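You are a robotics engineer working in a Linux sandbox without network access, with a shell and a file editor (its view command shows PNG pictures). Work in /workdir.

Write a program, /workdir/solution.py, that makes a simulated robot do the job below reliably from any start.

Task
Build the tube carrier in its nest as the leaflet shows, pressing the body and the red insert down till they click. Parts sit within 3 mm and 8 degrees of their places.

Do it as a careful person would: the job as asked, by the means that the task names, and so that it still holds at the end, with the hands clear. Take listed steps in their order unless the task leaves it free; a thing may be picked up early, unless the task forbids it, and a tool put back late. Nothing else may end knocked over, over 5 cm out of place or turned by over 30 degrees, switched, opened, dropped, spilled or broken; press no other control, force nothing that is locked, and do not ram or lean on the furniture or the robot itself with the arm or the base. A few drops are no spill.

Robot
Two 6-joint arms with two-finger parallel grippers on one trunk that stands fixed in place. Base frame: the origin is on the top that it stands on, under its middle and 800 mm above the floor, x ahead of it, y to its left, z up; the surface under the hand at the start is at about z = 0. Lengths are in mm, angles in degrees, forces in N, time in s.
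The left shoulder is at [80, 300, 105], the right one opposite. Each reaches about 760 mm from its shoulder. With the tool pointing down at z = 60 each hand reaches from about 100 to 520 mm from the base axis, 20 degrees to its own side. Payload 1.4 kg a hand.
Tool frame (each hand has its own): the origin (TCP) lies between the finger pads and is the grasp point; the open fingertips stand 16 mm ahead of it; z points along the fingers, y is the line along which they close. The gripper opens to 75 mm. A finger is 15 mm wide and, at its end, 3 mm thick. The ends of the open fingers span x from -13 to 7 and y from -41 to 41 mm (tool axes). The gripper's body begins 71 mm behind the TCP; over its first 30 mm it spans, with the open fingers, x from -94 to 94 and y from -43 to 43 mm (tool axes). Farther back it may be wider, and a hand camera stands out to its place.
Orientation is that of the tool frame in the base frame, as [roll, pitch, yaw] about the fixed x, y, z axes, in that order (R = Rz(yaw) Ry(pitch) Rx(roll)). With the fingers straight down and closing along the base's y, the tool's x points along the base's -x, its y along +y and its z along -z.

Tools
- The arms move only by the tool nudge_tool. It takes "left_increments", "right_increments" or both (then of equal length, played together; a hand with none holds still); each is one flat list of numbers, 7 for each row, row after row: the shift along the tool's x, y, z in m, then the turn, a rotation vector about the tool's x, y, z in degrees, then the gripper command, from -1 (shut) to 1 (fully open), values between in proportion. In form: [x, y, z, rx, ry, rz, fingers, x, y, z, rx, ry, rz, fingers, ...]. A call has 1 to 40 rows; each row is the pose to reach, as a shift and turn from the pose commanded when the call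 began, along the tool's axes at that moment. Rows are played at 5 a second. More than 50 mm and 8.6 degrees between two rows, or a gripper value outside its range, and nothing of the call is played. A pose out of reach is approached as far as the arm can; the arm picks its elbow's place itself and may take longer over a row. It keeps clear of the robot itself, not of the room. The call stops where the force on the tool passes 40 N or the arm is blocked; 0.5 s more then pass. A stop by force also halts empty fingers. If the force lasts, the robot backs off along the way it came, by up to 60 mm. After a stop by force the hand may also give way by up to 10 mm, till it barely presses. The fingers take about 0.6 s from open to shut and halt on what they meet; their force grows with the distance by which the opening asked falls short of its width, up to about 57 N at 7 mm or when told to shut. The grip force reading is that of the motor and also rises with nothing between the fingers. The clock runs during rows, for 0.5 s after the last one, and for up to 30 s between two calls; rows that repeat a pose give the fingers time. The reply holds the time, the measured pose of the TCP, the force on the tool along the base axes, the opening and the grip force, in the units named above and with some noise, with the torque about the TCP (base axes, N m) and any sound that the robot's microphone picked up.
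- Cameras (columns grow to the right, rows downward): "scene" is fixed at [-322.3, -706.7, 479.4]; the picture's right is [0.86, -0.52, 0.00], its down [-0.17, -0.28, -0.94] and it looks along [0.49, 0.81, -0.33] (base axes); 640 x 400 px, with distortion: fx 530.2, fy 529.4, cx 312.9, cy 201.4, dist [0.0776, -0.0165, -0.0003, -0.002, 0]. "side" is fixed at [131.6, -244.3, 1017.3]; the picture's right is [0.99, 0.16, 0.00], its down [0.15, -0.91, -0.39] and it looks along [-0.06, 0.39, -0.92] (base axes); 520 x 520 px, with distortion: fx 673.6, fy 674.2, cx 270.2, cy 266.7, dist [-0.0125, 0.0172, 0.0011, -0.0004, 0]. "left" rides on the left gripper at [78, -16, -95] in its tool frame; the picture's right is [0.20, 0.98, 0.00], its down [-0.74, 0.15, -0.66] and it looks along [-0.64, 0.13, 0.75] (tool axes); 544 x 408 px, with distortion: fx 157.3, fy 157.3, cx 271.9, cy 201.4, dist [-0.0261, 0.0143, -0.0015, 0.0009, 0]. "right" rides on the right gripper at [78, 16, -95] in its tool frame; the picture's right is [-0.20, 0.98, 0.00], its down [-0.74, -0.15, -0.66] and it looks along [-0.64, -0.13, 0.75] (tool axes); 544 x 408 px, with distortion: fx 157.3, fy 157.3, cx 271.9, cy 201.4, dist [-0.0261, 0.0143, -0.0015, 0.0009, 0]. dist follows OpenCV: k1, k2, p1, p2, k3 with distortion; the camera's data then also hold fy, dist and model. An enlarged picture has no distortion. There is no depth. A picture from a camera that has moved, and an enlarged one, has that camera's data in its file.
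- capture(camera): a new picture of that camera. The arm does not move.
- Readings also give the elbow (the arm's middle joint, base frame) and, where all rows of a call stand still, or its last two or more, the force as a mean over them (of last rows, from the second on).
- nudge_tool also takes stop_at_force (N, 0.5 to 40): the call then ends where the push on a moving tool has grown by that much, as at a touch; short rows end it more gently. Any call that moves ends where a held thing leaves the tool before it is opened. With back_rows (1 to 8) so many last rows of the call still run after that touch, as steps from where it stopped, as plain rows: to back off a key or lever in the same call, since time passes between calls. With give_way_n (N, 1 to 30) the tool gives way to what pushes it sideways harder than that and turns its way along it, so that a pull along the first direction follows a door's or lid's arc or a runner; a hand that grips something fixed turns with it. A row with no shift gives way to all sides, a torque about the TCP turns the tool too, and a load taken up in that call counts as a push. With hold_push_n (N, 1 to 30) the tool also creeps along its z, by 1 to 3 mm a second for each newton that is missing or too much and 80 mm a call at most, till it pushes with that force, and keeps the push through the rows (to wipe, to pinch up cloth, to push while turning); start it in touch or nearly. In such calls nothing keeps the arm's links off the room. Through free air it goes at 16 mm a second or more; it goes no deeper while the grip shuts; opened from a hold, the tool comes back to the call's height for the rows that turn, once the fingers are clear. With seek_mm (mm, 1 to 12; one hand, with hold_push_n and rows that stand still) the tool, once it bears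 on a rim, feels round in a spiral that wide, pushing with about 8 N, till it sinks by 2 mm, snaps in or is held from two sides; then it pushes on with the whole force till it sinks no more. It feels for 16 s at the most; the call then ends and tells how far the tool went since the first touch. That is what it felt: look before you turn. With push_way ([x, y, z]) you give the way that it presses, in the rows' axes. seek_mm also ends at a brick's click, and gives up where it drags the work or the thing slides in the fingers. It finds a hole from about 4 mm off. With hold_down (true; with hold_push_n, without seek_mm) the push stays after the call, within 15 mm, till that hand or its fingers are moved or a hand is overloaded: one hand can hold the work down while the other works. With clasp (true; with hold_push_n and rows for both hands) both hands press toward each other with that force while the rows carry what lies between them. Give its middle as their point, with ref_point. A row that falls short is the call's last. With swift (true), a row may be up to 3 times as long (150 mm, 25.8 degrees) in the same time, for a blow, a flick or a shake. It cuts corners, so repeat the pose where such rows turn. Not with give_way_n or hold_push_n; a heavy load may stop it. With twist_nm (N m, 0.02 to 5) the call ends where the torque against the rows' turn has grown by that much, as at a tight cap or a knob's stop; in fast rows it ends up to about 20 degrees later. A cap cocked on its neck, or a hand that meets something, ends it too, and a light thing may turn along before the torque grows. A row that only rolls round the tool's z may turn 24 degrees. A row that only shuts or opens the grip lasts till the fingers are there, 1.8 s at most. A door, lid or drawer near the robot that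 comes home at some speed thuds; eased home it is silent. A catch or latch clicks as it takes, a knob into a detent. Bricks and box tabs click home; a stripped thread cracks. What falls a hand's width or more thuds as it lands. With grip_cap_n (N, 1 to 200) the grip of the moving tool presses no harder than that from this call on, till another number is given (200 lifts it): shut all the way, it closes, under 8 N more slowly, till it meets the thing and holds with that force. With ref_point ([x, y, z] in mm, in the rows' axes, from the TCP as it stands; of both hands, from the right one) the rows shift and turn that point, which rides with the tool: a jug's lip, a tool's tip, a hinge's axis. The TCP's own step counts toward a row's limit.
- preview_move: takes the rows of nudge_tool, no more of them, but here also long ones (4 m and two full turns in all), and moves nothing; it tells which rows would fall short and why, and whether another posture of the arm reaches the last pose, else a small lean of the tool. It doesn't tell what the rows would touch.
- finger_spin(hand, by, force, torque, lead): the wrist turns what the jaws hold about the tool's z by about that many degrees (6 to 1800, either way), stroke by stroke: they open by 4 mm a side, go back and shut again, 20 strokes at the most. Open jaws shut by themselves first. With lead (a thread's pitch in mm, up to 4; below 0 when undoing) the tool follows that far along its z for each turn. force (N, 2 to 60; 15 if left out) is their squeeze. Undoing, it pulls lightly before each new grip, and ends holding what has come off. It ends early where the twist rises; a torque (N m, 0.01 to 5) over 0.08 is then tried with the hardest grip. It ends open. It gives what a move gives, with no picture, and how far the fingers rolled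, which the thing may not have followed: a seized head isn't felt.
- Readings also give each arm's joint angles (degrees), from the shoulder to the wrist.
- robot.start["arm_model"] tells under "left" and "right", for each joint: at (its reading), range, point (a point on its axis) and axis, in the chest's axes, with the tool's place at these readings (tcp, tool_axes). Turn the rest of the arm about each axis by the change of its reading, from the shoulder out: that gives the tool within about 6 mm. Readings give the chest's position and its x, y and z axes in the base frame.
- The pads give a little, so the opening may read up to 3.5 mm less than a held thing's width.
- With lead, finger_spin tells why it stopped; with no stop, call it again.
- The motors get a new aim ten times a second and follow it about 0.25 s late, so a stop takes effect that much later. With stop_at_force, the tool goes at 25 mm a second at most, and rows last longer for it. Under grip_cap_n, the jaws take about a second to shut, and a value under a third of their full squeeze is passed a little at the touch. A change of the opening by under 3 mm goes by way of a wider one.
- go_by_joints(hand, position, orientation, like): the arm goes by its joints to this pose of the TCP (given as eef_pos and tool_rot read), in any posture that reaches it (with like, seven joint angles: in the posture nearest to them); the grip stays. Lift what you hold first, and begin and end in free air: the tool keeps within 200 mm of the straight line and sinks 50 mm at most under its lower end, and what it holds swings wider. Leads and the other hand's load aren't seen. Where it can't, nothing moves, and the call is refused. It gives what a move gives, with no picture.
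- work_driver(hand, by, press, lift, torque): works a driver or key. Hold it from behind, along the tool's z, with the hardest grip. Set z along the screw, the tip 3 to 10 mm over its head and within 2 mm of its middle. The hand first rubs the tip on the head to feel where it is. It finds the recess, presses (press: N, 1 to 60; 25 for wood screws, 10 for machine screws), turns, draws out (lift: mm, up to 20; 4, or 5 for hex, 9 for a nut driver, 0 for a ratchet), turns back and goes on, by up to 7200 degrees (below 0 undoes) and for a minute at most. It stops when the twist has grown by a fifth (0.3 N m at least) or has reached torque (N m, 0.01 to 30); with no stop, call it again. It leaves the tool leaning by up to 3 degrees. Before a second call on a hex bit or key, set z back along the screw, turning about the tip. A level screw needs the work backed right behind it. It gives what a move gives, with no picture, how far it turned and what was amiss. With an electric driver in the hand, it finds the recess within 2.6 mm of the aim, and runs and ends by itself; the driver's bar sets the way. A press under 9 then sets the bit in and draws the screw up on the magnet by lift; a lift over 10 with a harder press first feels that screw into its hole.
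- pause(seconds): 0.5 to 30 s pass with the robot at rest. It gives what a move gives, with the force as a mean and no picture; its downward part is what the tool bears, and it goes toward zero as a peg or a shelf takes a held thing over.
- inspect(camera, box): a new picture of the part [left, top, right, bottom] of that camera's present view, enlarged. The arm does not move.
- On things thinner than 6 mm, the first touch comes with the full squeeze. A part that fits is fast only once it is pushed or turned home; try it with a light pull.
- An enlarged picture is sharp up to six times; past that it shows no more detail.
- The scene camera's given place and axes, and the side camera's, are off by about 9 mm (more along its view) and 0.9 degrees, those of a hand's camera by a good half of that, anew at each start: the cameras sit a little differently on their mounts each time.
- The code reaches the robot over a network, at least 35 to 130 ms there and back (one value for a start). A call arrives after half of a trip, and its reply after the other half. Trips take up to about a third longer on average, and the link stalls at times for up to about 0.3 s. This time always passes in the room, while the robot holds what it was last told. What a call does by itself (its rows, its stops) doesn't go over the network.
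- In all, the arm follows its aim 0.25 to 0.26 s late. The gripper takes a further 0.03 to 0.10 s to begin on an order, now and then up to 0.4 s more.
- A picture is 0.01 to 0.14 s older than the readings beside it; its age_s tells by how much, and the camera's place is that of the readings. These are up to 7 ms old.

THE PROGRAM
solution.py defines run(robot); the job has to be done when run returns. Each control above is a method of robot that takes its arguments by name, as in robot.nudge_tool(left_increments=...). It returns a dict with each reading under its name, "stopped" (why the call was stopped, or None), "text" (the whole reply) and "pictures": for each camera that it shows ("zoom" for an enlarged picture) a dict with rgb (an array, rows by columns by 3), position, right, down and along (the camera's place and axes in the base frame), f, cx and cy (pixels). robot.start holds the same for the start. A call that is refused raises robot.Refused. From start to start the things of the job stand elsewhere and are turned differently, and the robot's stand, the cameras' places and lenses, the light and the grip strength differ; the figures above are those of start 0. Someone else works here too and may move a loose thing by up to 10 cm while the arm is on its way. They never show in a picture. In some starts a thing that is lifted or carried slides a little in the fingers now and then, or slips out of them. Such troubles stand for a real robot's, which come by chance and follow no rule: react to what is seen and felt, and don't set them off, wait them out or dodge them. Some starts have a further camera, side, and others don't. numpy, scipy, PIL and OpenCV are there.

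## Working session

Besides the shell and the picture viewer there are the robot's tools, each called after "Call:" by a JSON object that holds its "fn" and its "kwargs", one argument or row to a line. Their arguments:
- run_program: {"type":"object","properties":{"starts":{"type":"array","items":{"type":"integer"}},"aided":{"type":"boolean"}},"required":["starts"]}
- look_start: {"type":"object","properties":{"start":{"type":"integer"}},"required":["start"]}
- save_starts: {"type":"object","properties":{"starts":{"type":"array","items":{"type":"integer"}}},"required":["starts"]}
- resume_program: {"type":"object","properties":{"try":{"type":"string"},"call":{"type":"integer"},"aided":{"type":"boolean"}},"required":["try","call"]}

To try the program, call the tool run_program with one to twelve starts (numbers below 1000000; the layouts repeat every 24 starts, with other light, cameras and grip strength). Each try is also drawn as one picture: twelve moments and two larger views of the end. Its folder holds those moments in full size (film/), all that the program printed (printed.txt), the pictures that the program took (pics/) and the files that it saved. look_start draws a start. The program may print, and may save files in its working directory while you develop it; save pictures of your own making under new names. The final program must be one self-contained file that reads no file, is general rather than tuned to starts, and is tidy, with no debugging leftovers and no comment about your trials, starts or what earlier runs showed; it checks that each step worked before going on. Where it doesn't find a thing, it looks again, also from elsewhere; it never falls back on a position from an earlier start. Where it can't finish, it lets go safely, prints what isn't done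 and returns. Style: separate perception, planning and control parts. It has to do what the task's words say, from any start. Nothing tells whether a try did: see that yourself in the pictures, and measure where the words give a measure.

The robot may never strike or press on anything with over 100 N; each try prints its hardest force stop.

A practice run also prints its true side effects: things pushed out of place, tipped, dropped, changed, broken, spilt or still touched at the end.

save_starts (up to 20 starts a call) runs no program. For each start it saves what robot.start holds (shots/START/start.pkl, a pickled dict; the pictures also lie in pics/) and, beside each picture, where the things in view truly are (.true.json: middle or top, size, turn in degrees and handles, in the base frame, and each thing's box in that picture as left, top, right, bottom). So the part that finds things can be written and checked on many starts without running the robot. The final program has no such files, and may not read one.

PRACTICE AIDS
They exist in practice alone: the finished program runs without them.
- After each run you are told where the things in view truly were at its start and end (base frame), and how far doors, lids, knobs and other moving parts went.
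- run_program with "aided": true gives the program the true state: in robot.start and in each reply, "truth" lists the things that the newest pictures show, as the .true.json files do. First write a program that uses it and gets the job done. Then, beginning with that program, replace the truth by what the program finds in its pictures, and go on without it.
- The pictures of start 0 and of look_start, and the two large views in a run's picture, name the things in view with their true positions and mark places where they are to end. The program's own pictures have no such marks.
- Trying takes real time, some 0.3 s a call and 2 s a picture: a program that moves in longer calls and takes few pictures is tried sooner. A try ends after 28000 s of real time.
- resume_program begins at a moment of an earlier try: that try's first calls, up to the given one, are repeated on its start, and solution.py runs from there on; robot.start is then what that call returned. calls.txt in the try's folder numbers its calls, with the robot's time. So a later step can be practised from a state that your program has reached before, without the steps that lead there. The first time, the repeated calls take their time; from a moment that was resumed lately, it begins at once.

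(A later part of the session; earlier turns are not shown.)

```bash
cd /workdir; cat src/g_plan.py src/h_arm.py
```

```text
# ======================================================================================================
# Planning: clearance, grips and paths
# ======================================================================================================

TRAVEL_HEIGHT = 105.0
GRIP_ROOMS = 16.0, 9.0      # how much wider than a part the fingers open: freely, and in tight places
LEANS = -35, 42             # the pitches at which palm and camera still clear the table


@dataclass
class Post:
    """An upright cylinder on the table."""
    centre: np.ndarray
    radius: float
    top: float

    def distance(self, points):
        side = np.linalg.norm(points[..., :2] - self.centre[:2], axis=-1) - self.radius
        above = points[..., 2] - self.top
        return np.hypot(np.maximum(side, 0), np.maximum(above, 0)) + np.minimum(np.maximum(side, above), 0)


@dataclass
class Rod:
    """All that lies within a radius of a line between two points."""
    start: np.ndarray
    end: np.ndarray
    radius: float

    def distance(self, points):
        line, offset = self.end - self.start, points - self.start
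        share = np.clip((offset * line).sum(axis=-1) / (line * line).sum(axis=-1), 0, 1)
        return np.linalg.norm(offset - share[..., None] * line, axis=-1) - self.radius


def obstacles_on(bench, apart=None):
    """The trunk, the leaflet and the things on the table, but for the one that the hand is going to."""
    trunk = bench.trunk.pose.p
    solids = [solid for name, solid in bench.seen.items() if name not in (apart, 'nest')] + bench.clutter
    if apart != 'nest' and 'nest' in bench.seen:
        solids += bench.stack()
    return [Post(trunk, 53, trunk[2] + 68), Post(trunk, 37, trunk[2] + 105), Rod(trunk + 100 * Z, trunk + (-190, 0, 550), 24),
            *(Post(solid.middle, solid.extent[0], solid.middle[2] + solid.extent[1]) for solid in solids),
            *([bench.leaflet] if bench.leaflet else [])]


def hand_balls(opening, mount, held=None):
    """Centres (tool frame) and radii of balls that make up the hand and what it holds."""
    fingers = Fingers(opening)
    balls = [(*point, 0) for side in (-1, 1) for point in fingers.surface(side)]
    if held:
        balls += [(*held.pose.outer(polar(held.shape.radius, azimuth, z)), 0)
                  for azimuth in range(0, 360, 45) for z in (0, held.shape.height)]
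    balls += [(x, y, -86, 18) for x in np.linspace(-80, -7, 5) for y in np.linspace(-29, 29, 4)]
    balls += [(-44, 0, -115, 33), (-44, 0, -145, 33), (*(mount.p + (4, 0, -7)), 21)]
    balls += [(share * mount.p[0], share * mount.p[1], -122, 18) for share in (0, 0.25, 0.5, 0.75)]
    balls = np.array(balls, float)
    return balls[:, :3], balls[:, 3]


def pointing_down(heading, pitch):
    """Tool axes with the camera on the side against the heading, and the fingers pitched toward the heading."""
    return turn(Z, heading) @ turn(Y, -pitch) @ np.diag([-1.0, 1, -1])


def bearing(pose):
    """The heading and pitch of a tool that points about down."""
    heading = np.degrees(np.arctan2(-pose.R[0, 1], pose.R[1, 1]))
    return heading, np.degrees(np.arctan2(pose.axis @ polar(1, heading), -pose.axis[2]))


def end_hold(shape, pitch):
    """How a standing part is to lie in the tool frame when it is gripped."""
    up, tip = pointing_down(0, pitch)[2], np.array([0.5, 0, Fingers.TIP])
    top = min(Fingers.CORNERS @ up) + FITS[shape.name].grip_depth
    return Solid.about(shape, tip + up * (top - shape.height / 2 - up @ tip), up)


def is_endwise(axis):
    """Whether the fingers close on the two ends of a part with this axis (tool frame)."""
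    return abs(axis[1]) > 0.7


def between_pads(axis):
    """The direction that a part's axis (tool frame) takes when the fingers shut on it."""
    return unit(axis * ((0, 1, 0) if is_endwise(axis) else (1, 0, 1)))


def faces_hand(axis):
    """Whether it is a part's top end, rather than its underside, that the fingers take."""
    return axis[2] < 0.15


def side_hold(shape, axis):
    """How a fallen part is to lie in the tool frame when it is gripped, for about a given direction of its axis."""
    axis, pad = between_pads(axis), np.array([0.5, 0, Fingers.TIP - min(shape.radius - 4.5, 3.5)])
    along = 0 if is_endwise(axis) else (shape.height / 2 - 4.5) * (1 if faces_hand(axis) else -1)
    return Solid.about(shape, pad - along * axis, axis)


def grip_width(held):
    axis = held.pose.axis
    return held.shape.height if is_endwise(axis) else 2 * held.shape.end_radius(faces_hand(axis))


def gripped(part):
    """How a part (tool frame) comes to lie when the fingers shut on it."""
    axis = between_pads(part.pose.axis)
    flipped = part.shape.reversible and axis[2] > 0
    return Solid.about(part.shape, part.middle * (1, 0, 1), -axis if flipped else axis, support=1.0)


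def upright_pitch(held):
    """The hand's pitch at which what it holds stands upright; half a turn where there is none."""
    x, _, z = held.pose.axis
    return 180 if is_endwise(held.pose.axis) else np.degrees(np.arctan2(-x, -z))


def fingertips_over(held):
    """How far the fingertips are over the underside of the part that they hold."""
    return min(held.pose.inner(Fingers.CORNERS)[:, 2])


def aligned(hand, hold, target):
    """The hand's pose, with the least turn, that puts a hold (tool frame) on a target's point and along its axis."""
    R = lean(hand.R @ hold.axis, target.axis) @ hand.R
    return Pose(target.p - R @ hold.p, R)


@dataclass
class Approach:
    """A way straight down: the part as held, the fingers' opening, the poses at its end and at its beginning, the
    least clearance and how good it is."""
    hold: Solid
    opening: float
    pose: Pose
    hover: Pose
    clearance: float
    merit: float


class Planner:
    """Chooses poses and paths for one arm that keep it clear of the given obstacles and of itself."""
    PITCHES = (0, -10, 10, -20, 20, -28)
    ROLLS = range(-130, 131, 10)
    LOOKOUTS = ((185, -10, 0), (185, -45, 0), (185, -85, 0), (310, -68, 0), (185, 40, 0), (320, -62, -45), (185, -28, 25),
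                (185, -65, 25), (330, -78, 20), (260, -30, -35), (185, -108, 0), (185, 15, -25), (260, 50, 0), (185, 75, 0))

    def __init__(self, kinematics, eye):
        self.kinematics, self.eye = kinematics, eye
        self.base = kinematics.base

    def azimuth(self, point):
        return np.degrees(np.arctan2(point[1] - self.base[1], point[0] - self.base[0]))

    def stance(self, pose):
        """A pose as radius and azimuth from the arm's base, height, the wrist's roll and pitch."""
        azimuth, (heading, pitch) = self.azimuth(pose.p), bearing(pose)
        return np.array([np.linalg.norm((pose.p - self.base)[:2]), azimuth, pose.p[2], wrap(heading - azimuth), pitch])

    def pose(self, stance):
        radius, azimuth, height, roll, pitch = stance
        return Pose(self.base + polar(radius, azimuth, height), pointing_down(azimuth + roll, pitch))

    def lookouts(self):
        """Poses from which the camera sees the table piece by piece."""
        inward = np.sign(self.base[1])
        return [self.pose((radius, inward * azimuth, 125 - 0.1 * (radius - 185), inward * roll, 0))
                for radius, azimuth, roll in self.LOOKOUTS]

    def body(self, angles):
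        """This arm at its present angles, as obstacles to the other one."""
        tcp, _, points, _ = (part[0] for part in self.kinematics.forward(angles[None]))
        chain = [self.base, *points[1:], tcp]
        return [Rod(start, end, radius) for start, end, radius in zip(chain, chain[1:], (48, 40, 40, 45, 50, 75))]

    def clearance(self, poses, opening, obstacles, held=None):
        """For each pose the least distance from hand and wrist to anything; minus infinity where out of reach."""
        angles, reached = self.kinematics.inverse(poses, spare=5)
        joints = self.kinematics.forward(angles)[2]
        centres, radii = hand_balls(opening, self.eye.mount, held)
        centres = np.concatenate([[pose.outer(centres) for pose in poses], joints[:, 3:5]], axis=1)
        radii = np.r_[radii, 42, 42]
        shoulder, elbow = joints[:, 1:2], joints[:, 2:3]
        own = [Post(self.base, 40, 65), Rod(shoulder - 25 * Z, shoulder, 42), Rod(shoulder, elbow, 32)]
        least = np.min([(thing.distance(centres) - radii).min(axis=1) for thing in (*own, *obstacles)], axis=0)
        return np.where(reached, least, -np.inf)

    def rate(self, hold, poses, room, obstacles, lift=30):
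        """The approaches that end at these poses, from at least so far above."""
        opening = grip_width(hold) + room
        hovers = [pose.shifted(max(TRAVEL_HEIGHT - pose.p[2], lift) * Z) for pose in poses]
        columns = [pose.toward(hover, share) for pose, hover in zip(poses, hovers) for share in (0, 0.2, 0.5, 1)]
        clearance = self.clearance(columns, opening, obstacles).reshape(len(poses), -1).min(axis=1)
        rolls = np.abs([self.stance(pose)[3] for pose in poses])
        merit = np.minimum(clearance, 12 + 0.25 * (np.minimum(clearance, 28) - 12)) - 0.02 * rolls
        return [Approach(hold, opening, *way) for way in zip(poses, hovers, clearance, merit)]

    def end_approaches(self, hold, target, room, obstacles, lift=30):
        """Ways down to an upright target from all sides; a pitched hand counts less."""
        poses = [aligned(Pose(R=pointing_down(self.azimuth(target.p) + roll, 0)), hold.pose, target) for roll in self.ROLLS]
        return [replace(way, merit=way.merit - 0.25 * abs(upright_pitch(hold))) for way in self.rate(hold, poses, room, obstacles, lift)]

    def side_approaches(self, part, room, obstacles):
        """Ways down to a fallen part; the nearer to upright it can then be turned, the more they count."""
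        ways = []
        for pitch in (LEANS[0], -22, 0, 22, 33, LEANS[1]):
            for roll in self.ROLLS:
                hand = Pose(R=pointing_down(self.azimuth(part.middle) + roll, pitch))
                hold = side_hold(part.shape, part.pose.axis @ hand.R)
                if angle_between(hand.R @ hold.pose.axis, part.pose.axis) < (13 if is_endwise(hold.pose.axis) else 6):
                    way, = self.rate(hold, [aligned(hand, hold.pose, part.pose)], room, obstacles)
                    upright = upright_pitch(gripped(hold))
                    ways.append(replace(way, merit=way.merit - 0.1 * abs(upright - np.clip(upright, *LEANS))))
        return ways

    def free_places(self, held, start, obstacles):
        """Ways to set a part down on the open table, as upright as can be and with room to lean back for the next grip."""
        upright, inward = upright_pitch(held), np.sign(self.base[1])
        pitch = 0 if is_endwise(held.pose.axis) else np.clip(upright, *LEANS)
        stances = [(radius, inward * azimuth, 22, roll) for radius in (170, 210, 250) for azimuth in range(-60, 21, 16)
                   for roll in range(-120, 121, 30)]
        ways = self.rate(held, [self.pose((*stance, pitch)) for stance in stances], GRIP_ROOMS[0], obstacles)
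        next_pitch = 0 if abs(upright - pitch) < 30 else 0.8 * LEANS[int(pitch < 0)]
        onward = self.rate(held, [self.pose((*stance, next_pitch)) for stance in stances], GRIP_ROOMS[0], obstacles)
        for way, then in zip(ways, onward):
            space = min(thing.distance(way.pose.p * (1, 1, 0)) for thing in obstacles) - 40
            way.merit = min(way.merit, then.merit, space) - 0.01 * level_distance(way.pose.p, start.p)
        return ways

    def sweep(self, start, end):
        """Poses from one to another that go round the arm's base, in steps that make a row each."""
        a, b = self.stance(start), self.stance(end)
        change = np.abs(b - a)
        length = np.linalg.norm([change[0], np.radians(change[1]) * max(a[0], b[0]), change[2]])
        count = 1 + int(max(length / 30, np.hypot(abs(b[1] + b[3] - a[1] - a[3]), change[4]) / 6))
        tilts = [Pose(R=self.pose(stance).R.T @ pose.R) for stance, pose in ((a, start), (b, end))]
        return [self.pose(a + share * (b - a)) @ tilts[0].toward(tilts[1], share) for share in np.arange(1, count + 1) / count]

    def path(self, start, end, opening, obstacles, held):
        """The direct way if that is about as clear as its ends, else the best one by a stop between; or None."""
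        def least(poses):
            return self.clearance(poses, opening, obstacles, held).min()

        ends = [least([pose]) for pose in (start, end)]
        wanted = min(15, *(value - 2 for value in ends if np.isfinite(value)))
        ways = [self.sweep(start, end)]
        if least(ways[0]) < wanted:
            a, b = self.stance(start), self.stance(end)
            stops = [self.pose((radius, azimuth, max(a[2], b[2], TRAVEL_HEIGHT), roll, 0))
                     for radius in (185, 225, 280, 340) for azimuth in (a[1], (a[1] + b[1]) / 2, b[1]) for roll in {a[3], b[3], 0}]
            ways += [self.sweep(start, stop) + self.sweep(stop, end) for stop in stops]
        clearances = [least(way) for way in ways]
        best = max(range(len(ways)), key=lambda i: min(clearances[i], wanted) - 0.02 * len(ways[i]))
        return ways[best] if clearances[best] > min(0, wanted) else None


# ======================================================================================================
# Control: one arm
# ======================================================================================================

class Arm:
    """Moves one arm. Every move is the difference from the pose that it reads to the pose that is wanted."""
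    FULL_OPENING = 75.0
    GRIP_FORCE = 40
    STIFFNESS = 1.0     # N for each mm that the aim lies beyond what the hand touches

    def __init__(self, robot, side):
        self.robot, self.side = robot, side
        start = robot.start
        chest = Pose(start['chest position'], np.transpose(start['chest axes']))
        self.kinematics = Kinematics(start['arm_model'][side], chest)
        self.jaws = self.FULL_OPENING
        self.held, self.width = None, 0.0
        self.heard = ''
        self.read(start)
        self.eye = Eye(robot, self)
        self.planner = Planner(self.kinematics, self.eye)

    def read(self, reply):
        def value(name):
            return np.array(reply[f'{self.side}_{name}'], float)

        self.pose = Pose(value('eef_pos'), Rotation.from_euler('xyz', value('tool_rot'), degrees=True).as_matrix())
        self.angles = value('joint angles')[self.kinematics.joints]
        self.force, self.opening = value('wrist_force'), float(value('opening'))
        self.heard += str(reply.get('heard') or '')

    def load(self):
        """The part in the fingers, in the base frame, as a list that may be empty."""
        return moved([self.held], self.pose) if self.held else []

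    def latched(self):
        """Whether a catch has snapped in and has not popped out again."""
        return self.heard.rfind('snap') > self.heard.rfind('pop')

    def play(self, poses, **options):
        """Runs through the poses, a row each. Tells whether it got through all of them."""
        origin = self.pose
        for first in range(0, len(poses), 40):
            steps = [origin.inverse() @ pose for pose in poses[first:first + 40]]
            rows = [(*step.p / 1000, *rotation_vector(step.R), 2 * self.jaws / self.FULL_OPENING - 1) for step in steps]
            reply = self.robot.nudge_tool(**{f'{self.side}_increments': np.ravel(rows).tolist()}, **options)
            self.read(reply)
            if self.held and self.opening < self.width - 4:
                name, self.held = self.held.shape.name, None
                raise Failure(f'the {name} is not in the fingers')
            if reply['stopped'] or 'out of reach' in reply['text']:
                return False
            origin = origin @ steps[-1]
        return True

    def line(self, goal, step=20.0, **options):
        distance, angle = self.pose.gap(goal)
        count = 1 + int(max(distance / step, angle / 5))
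        return self.play([self.pose.toward(goal, (i + 1) / count) for i in range(count)], **options)

    def shift(self, shift):
        return self.line(self.pose.shifted(shift))

    def feel(self, shift, force=6):
        """Moves slowly and stops at a touch. Tells whether the way was free."""
        return self.line(self.pose.shifted(shift), 2.0, stop_at_force=force)

    def bring(self, hold, target, turning):
        """Brings a hold (tool frame) to a target. Small errors are made up only in part and without turning, since
        the soft joints stick and then overshoot."""
        if turning and angle_between((self.pose @ hold).axis, target.axis) > 1.5:
            self.line(aligned(self.pose, hold, target))
        for _ in range(3):
            miss = target.p - (self.pose @ hold).p
            if np.linalg.norm(miss) > 0.8:
                self.shift(miss * (1 if np.hypot(*miss[:2]) > 3 else (0.65, 0.65, 1)))

    def press(self, way, firm, limit):
        """Presses harder step by step, till a catch has snapped in and the push is firm, or up to a limit."""
        for _ in range(24):
            self.shift(4 * way)
            if -self.force @ way > (firm if self.latched() else limit):
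                break

    def ease(self):
        """Takes the strain out of the arm, so that it doesn't spring when the fingers open."""
        for _ in range(5):
            if np.linalg.norm(self.force) > 2:
                self.shift(self.force / self.STIFFNESS)

    def set_jaws(self, opening):
        self.jaws = float(np.clip(opening, 0, self.FULL_OPENING))
        self.play([self.pose] * 2, grip_cap_n=self.GRIP_FORCE)

    def shut_on(self, part):
        """Shuts the fingers on a part (tool frame). Tells whether they have stopped at its width."""
        self.set_jaws(0)
        if abs(self.opening + 1 - grip_width(part)) < 3:
            self.held, self.width = gripped(part), self.opening
        return self.held is not None

    def let_go(self):
        self.ease()
        self.held = None
        self.set_jaws(self.opening + 12)

    def rise(self):
        if self.pose.p[2] < TRAVEL_HEIGHT - 8:
            self.shift((TRAVEL_HEIGHT - self.pose.p[2]) * Z)

    def travel(self, goal, obstacles):
        """Goes through free air to a pose at travelling height. Tells whether it got there."""
        path = self.planner.path(self.pose, goal, max(self.jaws, self.opening), obstacles, self.held)
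        return path is not None and self.play(path) and (self.pose.gap(goal)[0] < 5 or self.line(goal))
```

```bash
cd /workdir; cat src/i_job.py; cat dev/hooks.py dev/debug.py
```

```text
# ======================================================================================================
# The job
# ======================================================================================================

class Builder:
    """Carries out the leaflet's steps, and checks each one."""
    ATTEMPTS = 8
    PRESS_FORCES = 14, 30
    LEAST_CLEARANCE = -2

    def __init__(self, robot):
        self.arm, self.idle = Arm(robot, 'left'), Arm(robot, 'right')
        self.mishaps = (Failure, robot.Refused)
        self.bench = Bench()
        self.shunned = []
        self.done = []

    def obstacles(self, apart=None):
        return obstacles_on(self.bench, apart) + self.idle.planner.body(self.idle.angles)

    def go(self, pose):
        if not self.arm.travel(pose, self.obstacles()):
            raise Failure('the way is blocked')

    # ---- finding things

    def lookouts(self):
        """Opens the fingers and takes the hand to one clear lookout after another."""
        arm = self.arm
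        for lookout in arm.planner.lookouts():
            arm.jaws = arm.FULL_OPENING
            if arm.planner.clearance([lookout], arm.jaws, self.obstacles())[0] > 12 and arm.travel(lookout, self.obstacles()):
                yield lookout

    def survey(self, wanted):
        """Looks from where the hand is, then from the lookouts, till the wanted things are found."""
        eye, bench, lookouts = self.arm.eye, self.bench, self.lookouts()

        def missing():
            return [name for name in wanted if name not in bench.seen]

        while missing():
            eye.calibrate()
            view = eye.wide()
            bench.leaflet = bench.leaflet or find_leaflet(view)
            bench.look_for(eye, missing(), view)
            for name in missing():
                if bench.upset and name in FITS:
                    bench.look_for_fallen(eye, name, view)
            if missing() and next(lookouts, None) is None:
                return

    def find(self, name):
        self.survey([name])
        if name not in self.bench.seen:
            raise Failure(f'cannot find the {name}')

    # ---- choosing ways

    def best(self, ways):
        return max(ways, key=self.merit)

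    def merit(self, way):
        """An approach that is like one that has failed counts less."""
        return way.merit - 6 * sum(distance < 40 and angle < 25 for distance, angle in map(way.hover.gap, self.shunned))

    def way_to_seat(self, hold):
        name = hold.shape.name
        lift = FITS[name].mouth - FITS[name].seat + 22
        return self.best(self.arm.planner.end_approaches(hold, self.bench.seat(name), GRIP_ROOMS[0], self.obstacles('nest'), lift))

    def ways_to_standing(self, part, room):
        """Approaches to an upright part, rated by the room both to pick it up and to put it in."""
        planner, ways = self.arm.planner, []
        for pitch in planner.PITCHES:
            hold = end_hold(part.shape, pitch)
            onward = self.way_to_seat(hold)
            ways += [replace(way, merit=min(way.merit, onward.merit) + 0.1 * way.merit)
                     for way in planner.end_approaches(hold, part.pose, room, self.obstacles(part.shape.name))]
            if self.merit(self.best(ways)) > 12:
                break
        return ways

    def ways_to_part(self, name):
        """The approaches to a loose part that have room enough."""
        part, ways = self.bench.seen[name], []
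        for room in GRIP_ROOMS:
            if part.pose.axis[2] > 0.9:
                found = self.ways_to_standing(part, room)
            else:
                found = self.arm.planner.side_approaches(part, room, self.obstacles(name))
            ways += [way for way in found if way.clearance > self.LEAST_CLEARANCE]
            if ways and self.best(ways).clearance > 5:
                break
        return ways

    # ---- steering by sight

    def line_up(self, hold, target, above, measure, within):
        """Steps down toward a point so far above a target, looking after each step, till the hold is close over it.
        The measure gives the target anew; so does this method."""
        for gap, doubt in ((20, 8), (7, 5), (4.5, 3), (3.5, 3), (2.5, 3), (2.5, 3), (2.5, 3)):
            self.arm.bring(hold(), target.shifted((above + gap) * upward(target)), turning=gap > 5)
            target = measure(doubt)
            if gap < 5 and off_line((self.arm.pose @ hold()).p - target.p, upward(target)) < within:
                break
        return target

    # ---- picking up

    def get_over(self, name):
        """Brings the open hand over a loose part, and gives the approach that suits what it sees from there."""
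        arm, bench = self.arm, self.bench
        for tolerance in (3, 6, 12, 24):
            self.find(name)
            if not (ways := self.ways_to_part(name)):
                del bench.seen[name]
                raise Failure(f'there is no room to grip the {name}')
            way = self.best(ways)
            arm.jaws = way.opening
            self.go(way.hover)
            bench.refresh(arm.eye, name)
            ways = self.ways_to_part(name) if name in bench.seen else []
            close = [way for way in ways if max(arm.pose.gap(way.hover)) < 40]
            if close and self.merit(way := self.best(close)) > self.merit(self.best(ways)) - tolerance:
                arm.jaws = way.opening
                self.go(way.hover)
                return way
        raise Failure(f'cannot get over the {name}')

    def grip(self, way):
        """Lowers the open fingers round a part, and shuts them on it."""
        arm, bench, hold, name = self.arm, self.bench, way.hold.pose, way.hold.shape.name

        def measure(doubt):
            pose = bench.measure_part(arm.eye, name, doubt)
            if pose is None:
                raise Failure(f'the {name} has moved')
            return pose

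        part = bench.seen[name]
        depth = part.extent[1] - min((way.pose.outer(Fingers.CORNERS) - part.middle) @ upward(part.pose))
        target = self.line_up(lambda: hold, measure(15), depth, measure, 1.5)
        for _ in range(3):
            if not arm.feel(target.p - (arm.pose @ hold).p):
                if np.linalg.norm(measure(3).p - (arm.pose @ hold).p) > 3.5:
                    raise Failure(f'the fingers met something at the {name}')
                break
            arm.bring(hold, target, turning=False)
            target = measure(3)
            if np.all(np.abs(arm.pose.inner(target.p) - hold.p) < (1.5, 2, 1)):
                break
        if not arm.shut_on(moved([bench.seen[name]], arm.pose.inverse())[0]):
            raise Failure(f'the fingers missed the {name}')

    def pick(self, name):
        arm = self.arm
        way = self.get_over(name)
        self.shunned.append(way.hover)
        self.grip(way)
        self.shunned.pop()
        arm.shift(20 * upward(self.bench.seen.pop(name).pose))
        arm.eye.look([], 6)
        arm.rise()

    def set_down(self):
        """Puts the part in the fingers on a free place on the table, as upright as the hand can lean."""
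        arm = self.arm
        self.go(self.best(arm.planner.free_places(arm.held, arm.pose, self.obstacles())).hover)
        arm.shift((25 - arm.load()[0].footing[2]) * Z)
        arm.feel(-55 * Z)
        part = arm.load()[0]
        arm.let_go()
        arm.rise()
        self.bench.seen[part.shape.name] = Solid(part.shape, Pose(part.footing))

    def fetch(self, name):
        """Gets a part into the fingers the right way up. One that has fallen over is turned upright stage by stage."""
        for _ in range(6):
            if not self.arm.held:
                self.pick(name)
            if abs(upright_pitch(self.arm.held)) < 33:
                return
            self.set_down()
        raise Failure(f'cannot turn the {name} upright')

    # ---- putting in

    def measure_seat(self, name, doubt):
        if not (self.bench.measure_stack(self.arm.eye, doubt) or self.bench.measure_stack(self.arm.eye, 2 * doubt + 10)):
            raise Failure('the nest is not as expected')
        return self.bench.seat(name)

    def put_in(self, name):
        """Brings the part in the fingers into its host, as far as it goes without force or as the fingers allow."""
        arm, fit = self.arm, FITS[name]
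        mouth, seat = fit.mouth - fit.seat, self.measure_seat(name, 25)
        for _ in range(4):
            seat = self.line_up(lambda: arm.held.pose, seat, mouth, lambda doubt: self.measure_seat(name, doubt), 0.8)
            for _ in range(3):
                rest = max(fit.catch, fit.rim - fit.seat + 1 - fingertips_over(arm.held))
                free = arm.feel(seat.outer((rest - 1) * Z) - arm.load()[0].pose.p)
                seat = self.measure_seat(name, 3)
                height = seat.inner(arm.load()[0].pose.p)[2]
                if height < rest + 1.5 or not free:
                    break
            if height < rest + 2.5:
                return
            arm.ease()
            arm.shift((mouth + 12 - height) * seat.axis)
        raise Failure(f'the {name} does not go in')

    def place(self, name):
        """Puts the part in the fingers in, presses it home if it has a catch, and lets it go."""
        arm, fit = self.arm, FITS[name]
        way = self.way_to_seat(arm.held)
        self.shunned.append(way.hover)
        self.go(way.hover)
        self.put_in(name)
        self.shunned.pop()
        up = self.bench.seat(name).axis
        if fit.clicks and fingertips_over(arm.held) > fit.rim - fit.seat + 0.5:
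            arm.press(-up, *self.PRESS_FORCES)
        arm.let_go()
        arm.shift(30 * up)

    def sits(self, name):
        """Whether a part that has left the fingers over the nest is in its place. One with a catch has to have clicked."""
        arm, bench = self.arm, self.bench
        if arm.held or 'nest' not in bench.seen or level_distance(arm.pose.p, bench.seen['nest'].pose.p) > 60:
            return False
        possible = arm.latched() or not FITS[name].clicks
        seated = possible and bench.check_seat(arm.eye, name)
        arm.rise()
        return seated or possible and bench.check_seat(arm.eye, name)

    # ---- the whole

    def recover(self):
        """Frees the hand after a step has gone wrong."""
        arm = self.arm
        arm.ease()
        if not arm.held and arm.jaws < arm.opening + 6:
            arm.set_jaws(max(arm.opening, arm.width) + 12)
        arm.rise()

    def add(self, name):
        """Tries till a part sits in its place."""
        trouble = None
        for attempt in range(self.ATTEMPTS):
            try:
                self.arm.heard = ''
                if attempt:
                    self.bench.upset = True
                    self.recover()
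                    if self.sits(name):
                        return
                    if self.arm.held and attempt % 3 == 2:
                        self.set_down()
                self.find('nest')
                self.fetch(name)
                self.place(name)
                if self.sits(name):
                    return
                raise Failure(f'the {name} does not sit in its place')
            except self.mishaps as mishap:
                trouble = mishap
        raise Failure(trouble)

    def build(self):
        self.survey(('nest', *ORDER))
        for name in ORDER:
            self.add(name)
            self.done.append(name)

    def withdraw(self):
        """Sets down what the hand still holds, and takes it away from the nest."""
        self.recover()
        if self.arm.held:
            self.set_down()
        for lookout in self.lookouts():
            if not self.bench.neighbours(lookout.p, 80, None):
                return


def run(robot):
    builder = Builder(robot)
    try:
        builder.build()
    except builder.mishaps as mishap:
        print(f'Not put in: {", ".join(ORDER[len(builder.done):])} ({mishap}).')
    try:
        builder.withdraw()
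    except builder.mishaps as mishap:
        print(f'The hand is not clear: {mishap}.')
for m in ('survey', 'pick', 'place', 'grip', 'put_in', 'finish', 'grip_in_place', 'set_down', 'recover'):
    if hasattr(Builder, m): _trace(Builder, m)
_trace(Bench, 'refresh', lambda b, r, e, n: _p('  refreshed trunk', _sol(b.trunk), 'clutter', [_sol(c) for c in b.clutter], 'leaflet', b.leaflet and b.leaflet.frame.p))
_trace(Eye, 'calibrate', lambda e, r: _p('  mount', e.mount.p, 'trust %.2f' % e.trust))
_V = [None]
_trace(Eye, 'zoom', lambda e, r, *a: _V.__setitem__(0, r))
_trace(Eye, 'wide', lambda e, r: _keep(r, [], [e.fingers()]))
def _ident(e, r, hints):
    _keep(_V[0], [r] if r else [], [e.fingers()])
    _p('  #%d identify' % _N[0], [(h.name, round(h.score, 2)) for h in hints], hints[0].base, '->', r and _sol(r))
_trace(Eye, 'identify', _ident)
def _look(e, r, solids, doubt):
    _keep(_V[0], list(r) + e.arm.load(), [e.fingers()])
    t = '  #%d look ' % _N[0]
    if r: t += _sol(r[0]) + ''.join(' | %s %s %.2f' % (_name(s), r[0].pose.inner(s.pose.p), s.support) for s in r[1:])
    if r and _name(r[0]) != 'nest': t += ' in tool %s' % e.arm.pose.inner(r[0].pose.p)
    if e.arm.held:
        t += ' || held ' + _sol(e.arm.held)
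        if r: w = e.arm.load()[0].pose; t += ' at %s lean %s' % (r[0].pose.inner(w.p), np.degrees(w.axis @ r[0].pose.R)[:2])
    _p(t)
_trace(Eye, 'look', _look)
_trace(Builder, 'ways_to_part', lambda b, r, n: r and _p('  way', b.arm.planner.stance(b.best(r).hover), 'clear %.0f merit %.0f' % (b.best(r).clearance, b.best(r).merit)))
_trace(Bench, 'check_seat', lambda b, r, e, n: r or _s('#%d check_seat %s False' % (_N[0], n)))


# ---------------- debugging harness (dev builds only)
import pickle, traceback, time as _time, builtins
np.set_printoptions(precision=1, suppress=True, linewidth=200)
_N = [0]; _T = [0.0]; _OUT = []; _SUM = []; _PICS = [0]; _BEFORE = []
def _log(*a):
    with open('log.pkl', 'ab') as f: pickle.dump(a, f)
def _p(*a): _OUT.append(' '.join(map(str, a)))
def _s(*a): _p(*a); _SUM.append(_OUT[-1])
_TRUTH = {}
class _Rec:
    def __init__(self, robot):
        self.robot = robot; self.start = robot.start; self.Refused = robot.Refused
        _log('start', {}, robot.start)
    def __getattr__(self, name):
        def f(**kw):
            r = getattr(self.robot, name)(**kw)
            _log(name, kw, r); _N[0] += 1; _PICS[0] += name in ('capture', 'inspect')
            if r.get('truth'): _TRUTH.update({t['name'].split()[-1]: t for t in r['truth']})
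            if 'time' in r and r['time'] is not None: _T[0] = r['time']
            if name == 'nudge_tool':
                side = 'left' if 'left_increments' in kw else 'right'
                rows = np.reshape(kw[side + '_increments'], (-1, 7))
                extra = {k: v for k, v in r.items() if not k.startswith(('left_', 'right_', 'chest', 'stopped in', 'stops so')) and k not in ('time', 'text', 'pictures', 'truth') and v is not None and 'joints allow' not in k}
                _p('   #%d t%.0f %s n%d d%s g%.0f %s -> p%s F%s op%.1f %s' % (_N[0], r['time'], side[0], len(rows), rows[-1, :3] * 1000, (rows[-1, 6] + 1) * 37.5,
                      'feel' if 'stop_at_force' in kw else '', np.array(r[side + '_eef_pos']), np.array(r[side + '_wrist_force']), r[side + '_opening'], extra or ''))
                if extra: _SUM.append('#%d %s' % (_N[0], ' '.join(str(v)[:70] for v in extra.values())))
            elif r.get('heard'): _s('#%d heard' % _N[0], r['heard'])
            if r.get('truth'): _p('      truth', ' '.join('%s%s' % (t['name'].split()[-1], t['centre']) for t in r['truth'] if t['name'].split()[-1] in ORDER))
            return r
        return f
def _name(solid): return getattr(solid.shape, 'name', 'fingers')
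_FITS = {}
def _keep(v, ss, os=()):
    _FITS[_N[0]] = (v.pose.p, v.pose.R, [(_name(s), s.pose.p, s.pose.R, s.support) for s in ss], [(o.shape.half * 2, o.pose.p, o.pose.R) for o in os])
def _flush():
    pickle.dump(_FITS, open('fits.pkl', 'wb'))
def _trace(cls, meth, after=None):
    old = getattr(cls, meth)
    def new(self, *a, **kw):
        if after is None: _p('== %s %s #%d t%.0f' % (meth, ' '.join(x for x in a if isinstance(x, str)), _N[0], _T[0]))
        try:
            r = old(self, *a, **kw)
        except Failure as e:
            if not hasattr(e, 'told'): _s('#%d !! %s: %s' % (_N[0], meth, e)); e.told = 1
            raise
        if after: after(self, r, *a, **kw)
        return r
    setattr(cls, meth, new)
def _sol(s): return '%s p%s lean%s sup %.2f' % (_name(s), s.pose.p, np.degrees(s.pose.axis[:2]), s.support)
exec(_HOOKS)
_run = run
def run(robot):
    t0 = _time.time()
    try:
        _run(_Rec(robot))
    except Exception:
        _s(traceback.format_exc()[-500:])
    finally:
        _flush()
        open('trace.txt', 'w').write('\n'.join(_OUT))
        print('\n'.join(_SUM)[-600:])
        import resource
        print('END calls %d pics %d t %.0f real %.0f cpu %.0f mem %d' % (_N[0], _PICS[0], _T[0], _time.time() - t0, _time.process_time(), resource.getrusage(0).ru_maxrss // 1024))
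```

```bash
cd /workdir; cat dev/lib.py; cat dev/an19.py; cat dev/an21.py; cat dev/an22.py; cat dev/show.py; cat dev/e7.py; ls runs; df -h . | tail -1
```

```text
import glob, pickle, sys, time
for _f in sorted(glob.glob('/workdir/src/*.py')):
    exec(compile(open(_f).read(), _f, 'exec'))
np.set_printoptions(precision=2, suppress=True, linewidth=200)
def load(s):
    return pickle.load(open(glob.glob(f'/workdir/runs/0[01][09]_start{s}/log.pkl')[0],'rb'))
def reading(r, side='left'):
    return Pose(r[side+'_eef_pos'], Rotation.from_euler('xyz', r[side+'_tool_rot'], degrees=True).as_matrix())
def given(pic):
    return Pose(pic['position'], np.array([pic['right'], pic['down'], pic['along']]).T)
def draw(view, solids, others=(), size=400, gamma=.8):
    pts=[]; 
    for s in solids:
        P,T=s.outline(view,[o for o in (*solids,*others) if o is not s])
        if len(P)==0: continue
        uv=view.project(P); off,cl=find_edges(view,uv,view.normals(P,T),2); pts.append((uv,off,cl))
    uv,off,cl=(np.concatenate(x) for x in zip(*pts))
    lo=uv.min(0); hi=uv.max(0); mid=(lo+hi)/2; half=(hi-lo).max()/2*1.15+4; k=size/2/half
    M=np.array([[k,0,size/2-k*mid[0]],[0,k,size/2-k*mid[1]]])
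    im=cv2.warpAffine((255*(view.rgb[:,:,::-1]/255)**gamma).astype('uint8'),M,(size,size),flags=cv2.INTER_CUBIC)
    for p,o,w in zip(uv,off,cl):
        q=M@np.r_[p,1]
        cv2.circle(im,(int(q[0]*16),int(q[1]*16)),14,(0,255,0) if w>.3 and abs(o)<1 else (0,255,255),-1,cv2.LINE_AA,4)
    return im
def label(im,t):
    cv2.putText(im,t,(3,14),0,.45,(0,0,0),3); cv2.putText(im,t,(3,14),0,.45,(255,255,255),1); return im
def sheet(ims,n,path='/workdir/dev/a.png'):
    ims=list(ims)+[np.zeros_like(ims[0])]*(-len(ims)%n)
    cv2.imwrite(path,np.vstack([np.hstack(ims[i:i+n]) for i in range(0,len(ims),n)]))
def wide_view(pic, hand, mount, opening=75):
    v=View(pic,hand@mount); f=Fingers(opening)
    for side in (-1,1): v.cover(hand.outer(f.surface(side)))
    v.cover(hand.outer([(x,y,z) for x in (-94,7) for y in (-45,45) for z in (-62,-101)]))
    return v
def survey_views(s):
    mounts={s:Pose(*m) for s,m in pickle.load(open('/workdir/dev/mounts.pkl','rb')).items()}
    L=load(s); st=L[0][2]
    views=[wide_view(st['pictures']['left'],reading(st),mounts[s])]
    for n,k,r in L:
        if n=='nudge_tool': hand=reading(r)
        if n=='capture': views.append(wide_view(r['pictures']['left'],hand,mounts[s]))
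    return {t['name'].split()[-1]:t for t in st['truth']},views

def read_log(d):
    f = open(d + '/log.pkl', 'rb'); L = []
    try:
        while True: L.append(pickle.load(f))
    except EOFError: pass
    return L[0] if isinstance(L[0], list) else L
exec(open('/workdir/dev/lib.py').read())
src=open('/workdir/src/d_detect.py').read()
exec(src[src.index('def find_leaflet'):].replace("return Leaflet(","global SC; SC=score\n    return Leaflet("))
for s in range(24):
    T,views=survey_views(s)
    t=T['leaflet']; d=polar(1,t['yaw']); d*=np.sign(d[1]); nrm=np.array([d[1],-d[0],0])
    true=Leaflet(Pose(np.r_[t['centre'][:2],0]-nrm*(t['size'][1]/2),np.array([nrm,d,Z]).T),(-210,210))
    txt='%2d'%s
    for v in views[:5]:
        l=find_leaflet(v)
        if l is None: txt+=' |   none            '; continue
        q=true.frame.p; loc=l.frame.inner(q)
        txt+=' | s%2d d%4d a%3d %4d%4d'%(SC,loc[0],l.frame.gap(true.frame)[1],l.span[0]-loc[1]+210,l.span[1]-loc[1]-210)
    print(txt,flush=True)
exec(open('/workdir/dev/show.py').read().split("if __name__")[0])
def blobs_of(view, name):
    shape = SHAPES[name]
    rgb, seen = plan_view(view, 0.6 * shape.radius, slant=1.6)
    cos2, sin2 = edge_field(rgb, 0.8, 0.02)
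    size = int(2 * shape.radius) + 8
    middle = np.hypot(shape.radius, 0.35 * shape.height)
    ring, angle = annulus(middle, 0.15 * middle, size)
    ring = ring * max(1, 0.15 * middle / 0.9)
    score = cv2.filter2D(cos2 * seen, -1, ring * np.cos(angle)) + cv2.filter2D(sin2 * seen, -1, ring * np.sin(angle))
    if name in TINTS:
        tint = (np.log(rgb + 20) @ TINTS[name]).astype(np.float32)
        contrast = annulus(0.5 * shape.radius, 0.25 * shape.radius, size)[0] - annulus(middle + 7, 1.5, size)[0]
        score = 0.4 * np.minimum(score, 1) + np.clip(1.5 * cv2.filter2D(tint, -1, contrast), -0.5, 0.8)
    rows, columns = np.nonzero(seen & (score > 0.3) & (score == maximum_filter(score, 31)))
    return sorted([(float(score[r, c]), TABLE_CORNER + (c, r)) for r, c in zip(rows, columns)], key=lambda x: -x[0])
if __name__ == '__main__':
  for tag in ('018_start14', '018_start7'):
    L, F = shots(tag); T = {}; leaflet = None
    for n, (k, kw, r) in enumerate(L):
        for t in r.get('truth') or []: T[t['name'].split()[-1]] = t
        if k != 'capture' or n not in F: continue
        v, ss, os = shot(L, F, n)
        for b in (os[0].shape.surface(-1), os[0].shape.surface(1), Eye.PALM): v.cover(os[0].pose.outer(b))
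        leaflet = leaflet or find_leaflet(v)
        for name in ORDER:
            t = T.get(name)
            if not t or not t['tilt'] or not v.shows(v.project(np.array(t['centre']))): continue
            B = [b for b in blobs_of(v, name) if leaflet.distance(np.r_[b[1], 0]) > -20]
            d = [level_distance(b[1], t['centre']) for b in B]; i = int(np.argmin(d)) if B else -1
            print(tag[4:], n, name, t['tilt'], 'slant %.1f' % (level_distance(v.pose.p, t['centre']) / v.pose.p[2]), 'rank %d of %d' % (i, len(B)), B and 'd %.0f score %.2f' % (d[i], B[i][0]), 'others', np.array([b[0] for j, b in enumerate(B) if j != i][:5]))
import os; os.environ['OMP_NUM_THREADS']='1'
exec(open('/workdir/dev/show.py').read().split("if __name__")[0])
ims=[]; rng=np.random.default_rng(0)
tag=sys.argv[1]
L, F = shots(tag); T = {}
for n, (k, kw, r) in enumerate(L):
    for t in r.get('truth') or []: T[t['name'].split()[-1]] = t
    if k != 'inspect' or n not in F or L[n-1][0]!='inspect' or L[n-2][0]!='capture' or len(F[n][2])!=1 or F[n][2][0][3]!=0: continue
    v, ss, os_ = shot(L, F, n); t=T[ss[0].shape.name]
    t0=time.process_time()
    s=best_resting(v, ss[0].shape, np.r_[t['centre'][:2], 0.7*ss[0].shape.radius], 20, os_)
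    print(n, s.shape.name, 'true tilt', t['tilt'], t['yaw'], '| fit tilt %.0f az %.0f sup %.2f ev %.0f'%(angle_between(s.pose.axis,Z), np.degrees(np.arctan2(s.pose.axis[1],s.pose.axis[0])), s.support, s.evidence), s.middle-t['centre'], '%.1fs'%(time.process_time()-t0))
    ims.append(label(draw(v,[s],os_,260),'%d %s %.2f t%.0f/%d'%(n,s.shape.name,s.support,angle_between(s.pose.axis,Z),t['tilt'])))
sheet(ims,6,'/workdir/dev/%s.png'%sys.argv[2])
# usage: show.py RUN n n n ...   -> dev/a.png with the fits drawn
exec(open('/workdir/dev/lib.py').read())
def run_dir(tag): return sorted(glob.glob('/workdir/runs/*%s' % tag))[-1]
def shots(tag):
    d = run_dir(tag); return read_log(d), pickle.load(open(d + '/fits.pkl', 'rb'))
def shot(L, F, n):
    p, R, ss, os = F[n]; pics = L[n][2]['pictures']
    v = View(pics.get('zoom') or next(iter(pics.values())), Pose(p, R))
    return v, [Solid(SHAPES[a], Pose(b, c), support=d) for a, b, c, d in ss], [Solid(Fingers(o), Pose(b, c)) for o, b, c in os]
def picture(v, solids, others, dots=True):
    im = (255 * (np.clip(v.rgb[:, :, ::-1], 0, 255) / 255) ** .8).astype('uint8').copy()
    for s in solids if dots else ():
        P, T = s.outline(v, [o for o in (*solids, *others) if o is not s])
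        if len(P) == 0: continue
        uv = v.project(P); off, cl = find_edges(v, uv, v.normals(P, T), 2)
        for p, o, w in zip(uv, off, cl):
            cv2.circle(im, (int(p[0] * 16), int(p[1] * 16)), 14, (0, 255, 0) if w > .3 and abs(o) < 1 else (0, 255, 255), -1, cv2.LINE_AA, 4)
    return cv2.resize(im, (544, 408))
if __name__ == '__main__' and 'show.py' in sys.argv[0]:
    ims = []
    for a in sys.argv[1:]:
        if 'start' in a: L, F = shots(a); tag = a; continue
        n = int(a); v, ss, os = shot(L, F, abs(n))
        ims.append(label(picture(v, ss, os, n > 0), '%s #%d ' % (tag, abs(n)) + ' '.join('%s %.2f' % (s.shape.name[:4], s.support) for s in ss)))
    sheet(ims, min(3, len(ims)) if len(ims) != 4 else 2)
def _exp(robot):
    b = Builder(robot); arm, other = b.arm, b.idle
    b.survey(('nest', *ORDER))
    rng = np.random.default_rng(int(robot.start['left_eef_pos'][0] * 10))
    other.play(other.planner.sweep(other.pose, other.planner.pose((230, 15, 150, 70, 35))))
    for i, name in enumerate(ORDER):
        try: b.pick(name)
        except Failure: b.recover(); continue
        b.go(arm.planner.pose((230, -50, 120, 0, 0)))
        here = arm.pose
        up = arm.planner.pose((300, -56, 170, 0, 30)); far = arm.planner.pose((400, -62, 215, 0, 88))
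        arm.play(arm.planner.sweep(here, up)); arm.line(far)
        v = other.eye.zoom(arm.load(), 30); _keep(v, arm.load()); _s('under', name, _N[0])
        arm.line(up)
        spot = arm.planner.pose((215, (-62, -20, -45, -32, -8)[i], 105, 0, rng.uniform(10, 42)))
        arm.play(arm.planner.sweep(arm.pose, spot))
        lost = arm.load()[0].pose.p * (1, 1, 0)
        arm.held = None; arm.set_jaws(75); robot.pause(seconds=2)
        for roll in (0, 70, -70):
            st = arm.planner.stance(spot); st[2:] = 115, roll, 0
            arm.travel(arm.planner.pose(st), b.obstacles())
            arm.eye.wide(); t = _TRUTH.get(name)
            s = Solid(SHAPES[name], Pose(lost)); _keep(arm.eye.zoom([s], 60), [s], [arm.eye.fingers()])
            s = Solid(SHAPES[name], Pose(np.r_[t['centre'][:2], 0])); _keep(arm.eye.zoom([s], 25), [s], [arm.eye.fingers()])
        _s('drop', name, _N[0], lost, t['centre'], t['tilt'], t['yaw'])
run = _exp
003_start4
004_start4
005_start4
006_start4
007_start4
008_start4
009_start0
009_start1
009_start10
009_start11
009_start2
009_start3
009_start4
009_start5
009_start6
009_start7
009_start8
009_start9
010_start12
010_start13
010_start14
010_start15
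010_start16
010_start17
010_start18
010_start19
010_start20
010_start21
010_start22
010_start23
011_start14
012_start14
013_start14
014_start1
014_start14
014_start15
014_start18
014_start21
014_start3
015_start0
015_start14
015_start5
016_start14
017_start0
017_start1
017_start10
017_start11
017_start2
017_start3
017_start4
017_start5
017_start6
017_start7
017_start8
017_start9
018_start14
018_start7
/dev/vda        252G  3.8G   78G   5% /
```

```bash
cd /workdir; export OMP_NUM_THREADS=1; time python dev/an19.py
```

```text
 0 | s52 d   8 a  0  -17   6 | s23 d  13 a  0  -21  46 | s46 d  10 a  0  -17  10 | s47 d   8 a  0  -13  22 | s26 d   5 a  0  -31  28
 1 | s43 d  17 a  0  -12  19 | s23 d  10 a  2  -37  38 | s42 d  20 a  0  -16  19 | s42 d   8 a  2   -7  60 | s19 d -20 a  3    4  60
 2 | s43 d   7 a  0  -23   4 | s24 d  10 a  0 -107  32 | s35 d   5 a  0  -23   4 | s36 d   9 a  0  -40  52 | s18 d  20 a  1  -34  17
 3 | s38 d  -2 a  0  -11  36 | s25 d  -5 a  0   -8  35 | s48 d  -3 a  0  -50 -14 | s40 d  15 a  1  -65 -21 | s28 d  45 a  3 -128  31
 4 | s47 d  11 a  0  -33   2 | s29 d   0 a  1  -37  18 | s49 d  10 a  0  -33  -5 | s34 d  16 a  0   15  87 | s15 d  12 a  0    5  57
 5 | s42 d   4 a  0  -30  -2 | s23 d   7 a  2  -91  24 | s32 d   3 a  1  -33  -1 | s35 d   8 a  0  -43  32 | s17 d  24 a  0  -39  12
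 6 | s43 d   4 a  1  -12  23 | s21 d  10 a  1  -20  55 | s49 d   5 a  1   -3  24 | s42 d   3 a  1   -4  31 | s28 d  -1 a  3 -173  10
 7 | s47 d -11 a  6  -11   8 | s20 d -31 a  6   -4  35 | s44 d -13 a  5   -9  22 | s41 d   4 a  6    0  19 | s36 d  16 a  6    1  53
 8 | s44 d  14 a  2   -4  23 | s23 d  31 a  1  -42  57 | s31 d  16 a  2  -12  27 | s37 d  -7 a  4   -9 158 | s18 d -30 a  2  -24  27
 9 | s46 d  13 a  0  -19   8 | s26 d   9 a  1  -82  13 | s38 d  14 a  0  -23  12 | s35 d   7 a  1   46 126 | s16 d  -5 a  1  -17  42
10 | s47 d  12 a  2  -17  -1 | s21 d  15 a  2  -37  58 | s42 d  13 a  1  -38  -2 | s45 d   9 a  2  -20  19 | s25 d   8 a  2  -24  27
11 | s47 d   7 a  2  -11  20 | s21 d  26 a  3  -22  49 | s37 d   9 a  3  -22  17 | s38 d  -2 a  1  -24   0 | s29 d   5 a  0  -52   0
12 | s49 d  11 a  1  -25   6 | s27 d   0 a  3  -92  23 | s38 d  14 a  2  -34   5 | s34 d  21 a  0  -11  96 | s15 d  20 a  0  -10  37
13 | s46 d  11 a  0   -2  29 | s36 d  17 a  0  -26  61 | s47 d   9 a  0    3  31 | s31 d   0 a  0  -16  39 | s12 d   0 a  2  -20  31
14 | s45 d   9 a  2  -14   9 | s21 d  25 a  3  -29  10 | s44 d  10 a  3  -34  13 | s40 d  -1 a  2  -22   5 | s26 d  -4 a  0 -186  -2
15 | s45 d  16 a  4  -15  12 | s25 d  31 a  2  -42  45 | s32 d  19 a  4  -18  13 | s39 d  -4 a  6  -20  27 | s17 d -29 a  7  -35  20
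16 | s24 d  -9 a  3  -12  31 | s37 d -10 a  0  -13  18 | s39 d   5 a  2  -44  19 | s23 d  32 a  3  -61  10 | s11 d -47 a  3 -459-351
17 | s50 d   3 a  0  -13  10 | s24 d  20 a  2  -14  65 | s38 d   3 a  1  -24  11 | s42 d  -2 a  0  -22   9 | s26 d   8 a  3  -49  18
18 | s43 d  13 a  5  -28   0 | s17 d  45 a  9  -35  12 | s40 d  11 a  6  -43 -15 | s39 d   5 a  3  -67 -39 | s36 d  37 a  1 -145 -17
19 | s47 d   9 a  0  -19   4 | s22 d  12 a  0  -32  47 | s34 d  12 a  0  -18   9 | s41 d   5 a  1  -17  18 | s22 d  -2 a  0  -30  21
20 | s54 d   4 a  0  -24   0 | s21 d   9 a  1  -19  32 | s51 d   4 a  0  -24   0 | s47 d   8 a  0  -30  -2 | s33 d  16 a  0 -136   7
21 | s44 d  16 a  5   -8  23 | s36 d   2 a  5  -24  23 | s45 d  14 a  4  -11  16 | s28 d  27 a  4  -46  49 | s10 d  49 a 14   -2  41
22 | s45 d   5 a  1  -24   0 | s26 d  -2 a  1  -84  39 | s39 d   4 a  1  -33  10 | s36 d  23 a  2  -26  85 | s16 d  44 a  2  -23  24
23 | s45 d   7 a  0  -17   2 | s21 d   6 a  1  -22  37 | s45 d   8 a  0  -21   2 | s42 d   8 a  0  -16  31 | s24 d  11 a  0  -20  35
real	1m44.630s
user	1m39.189s
sys	0m4.695s
```

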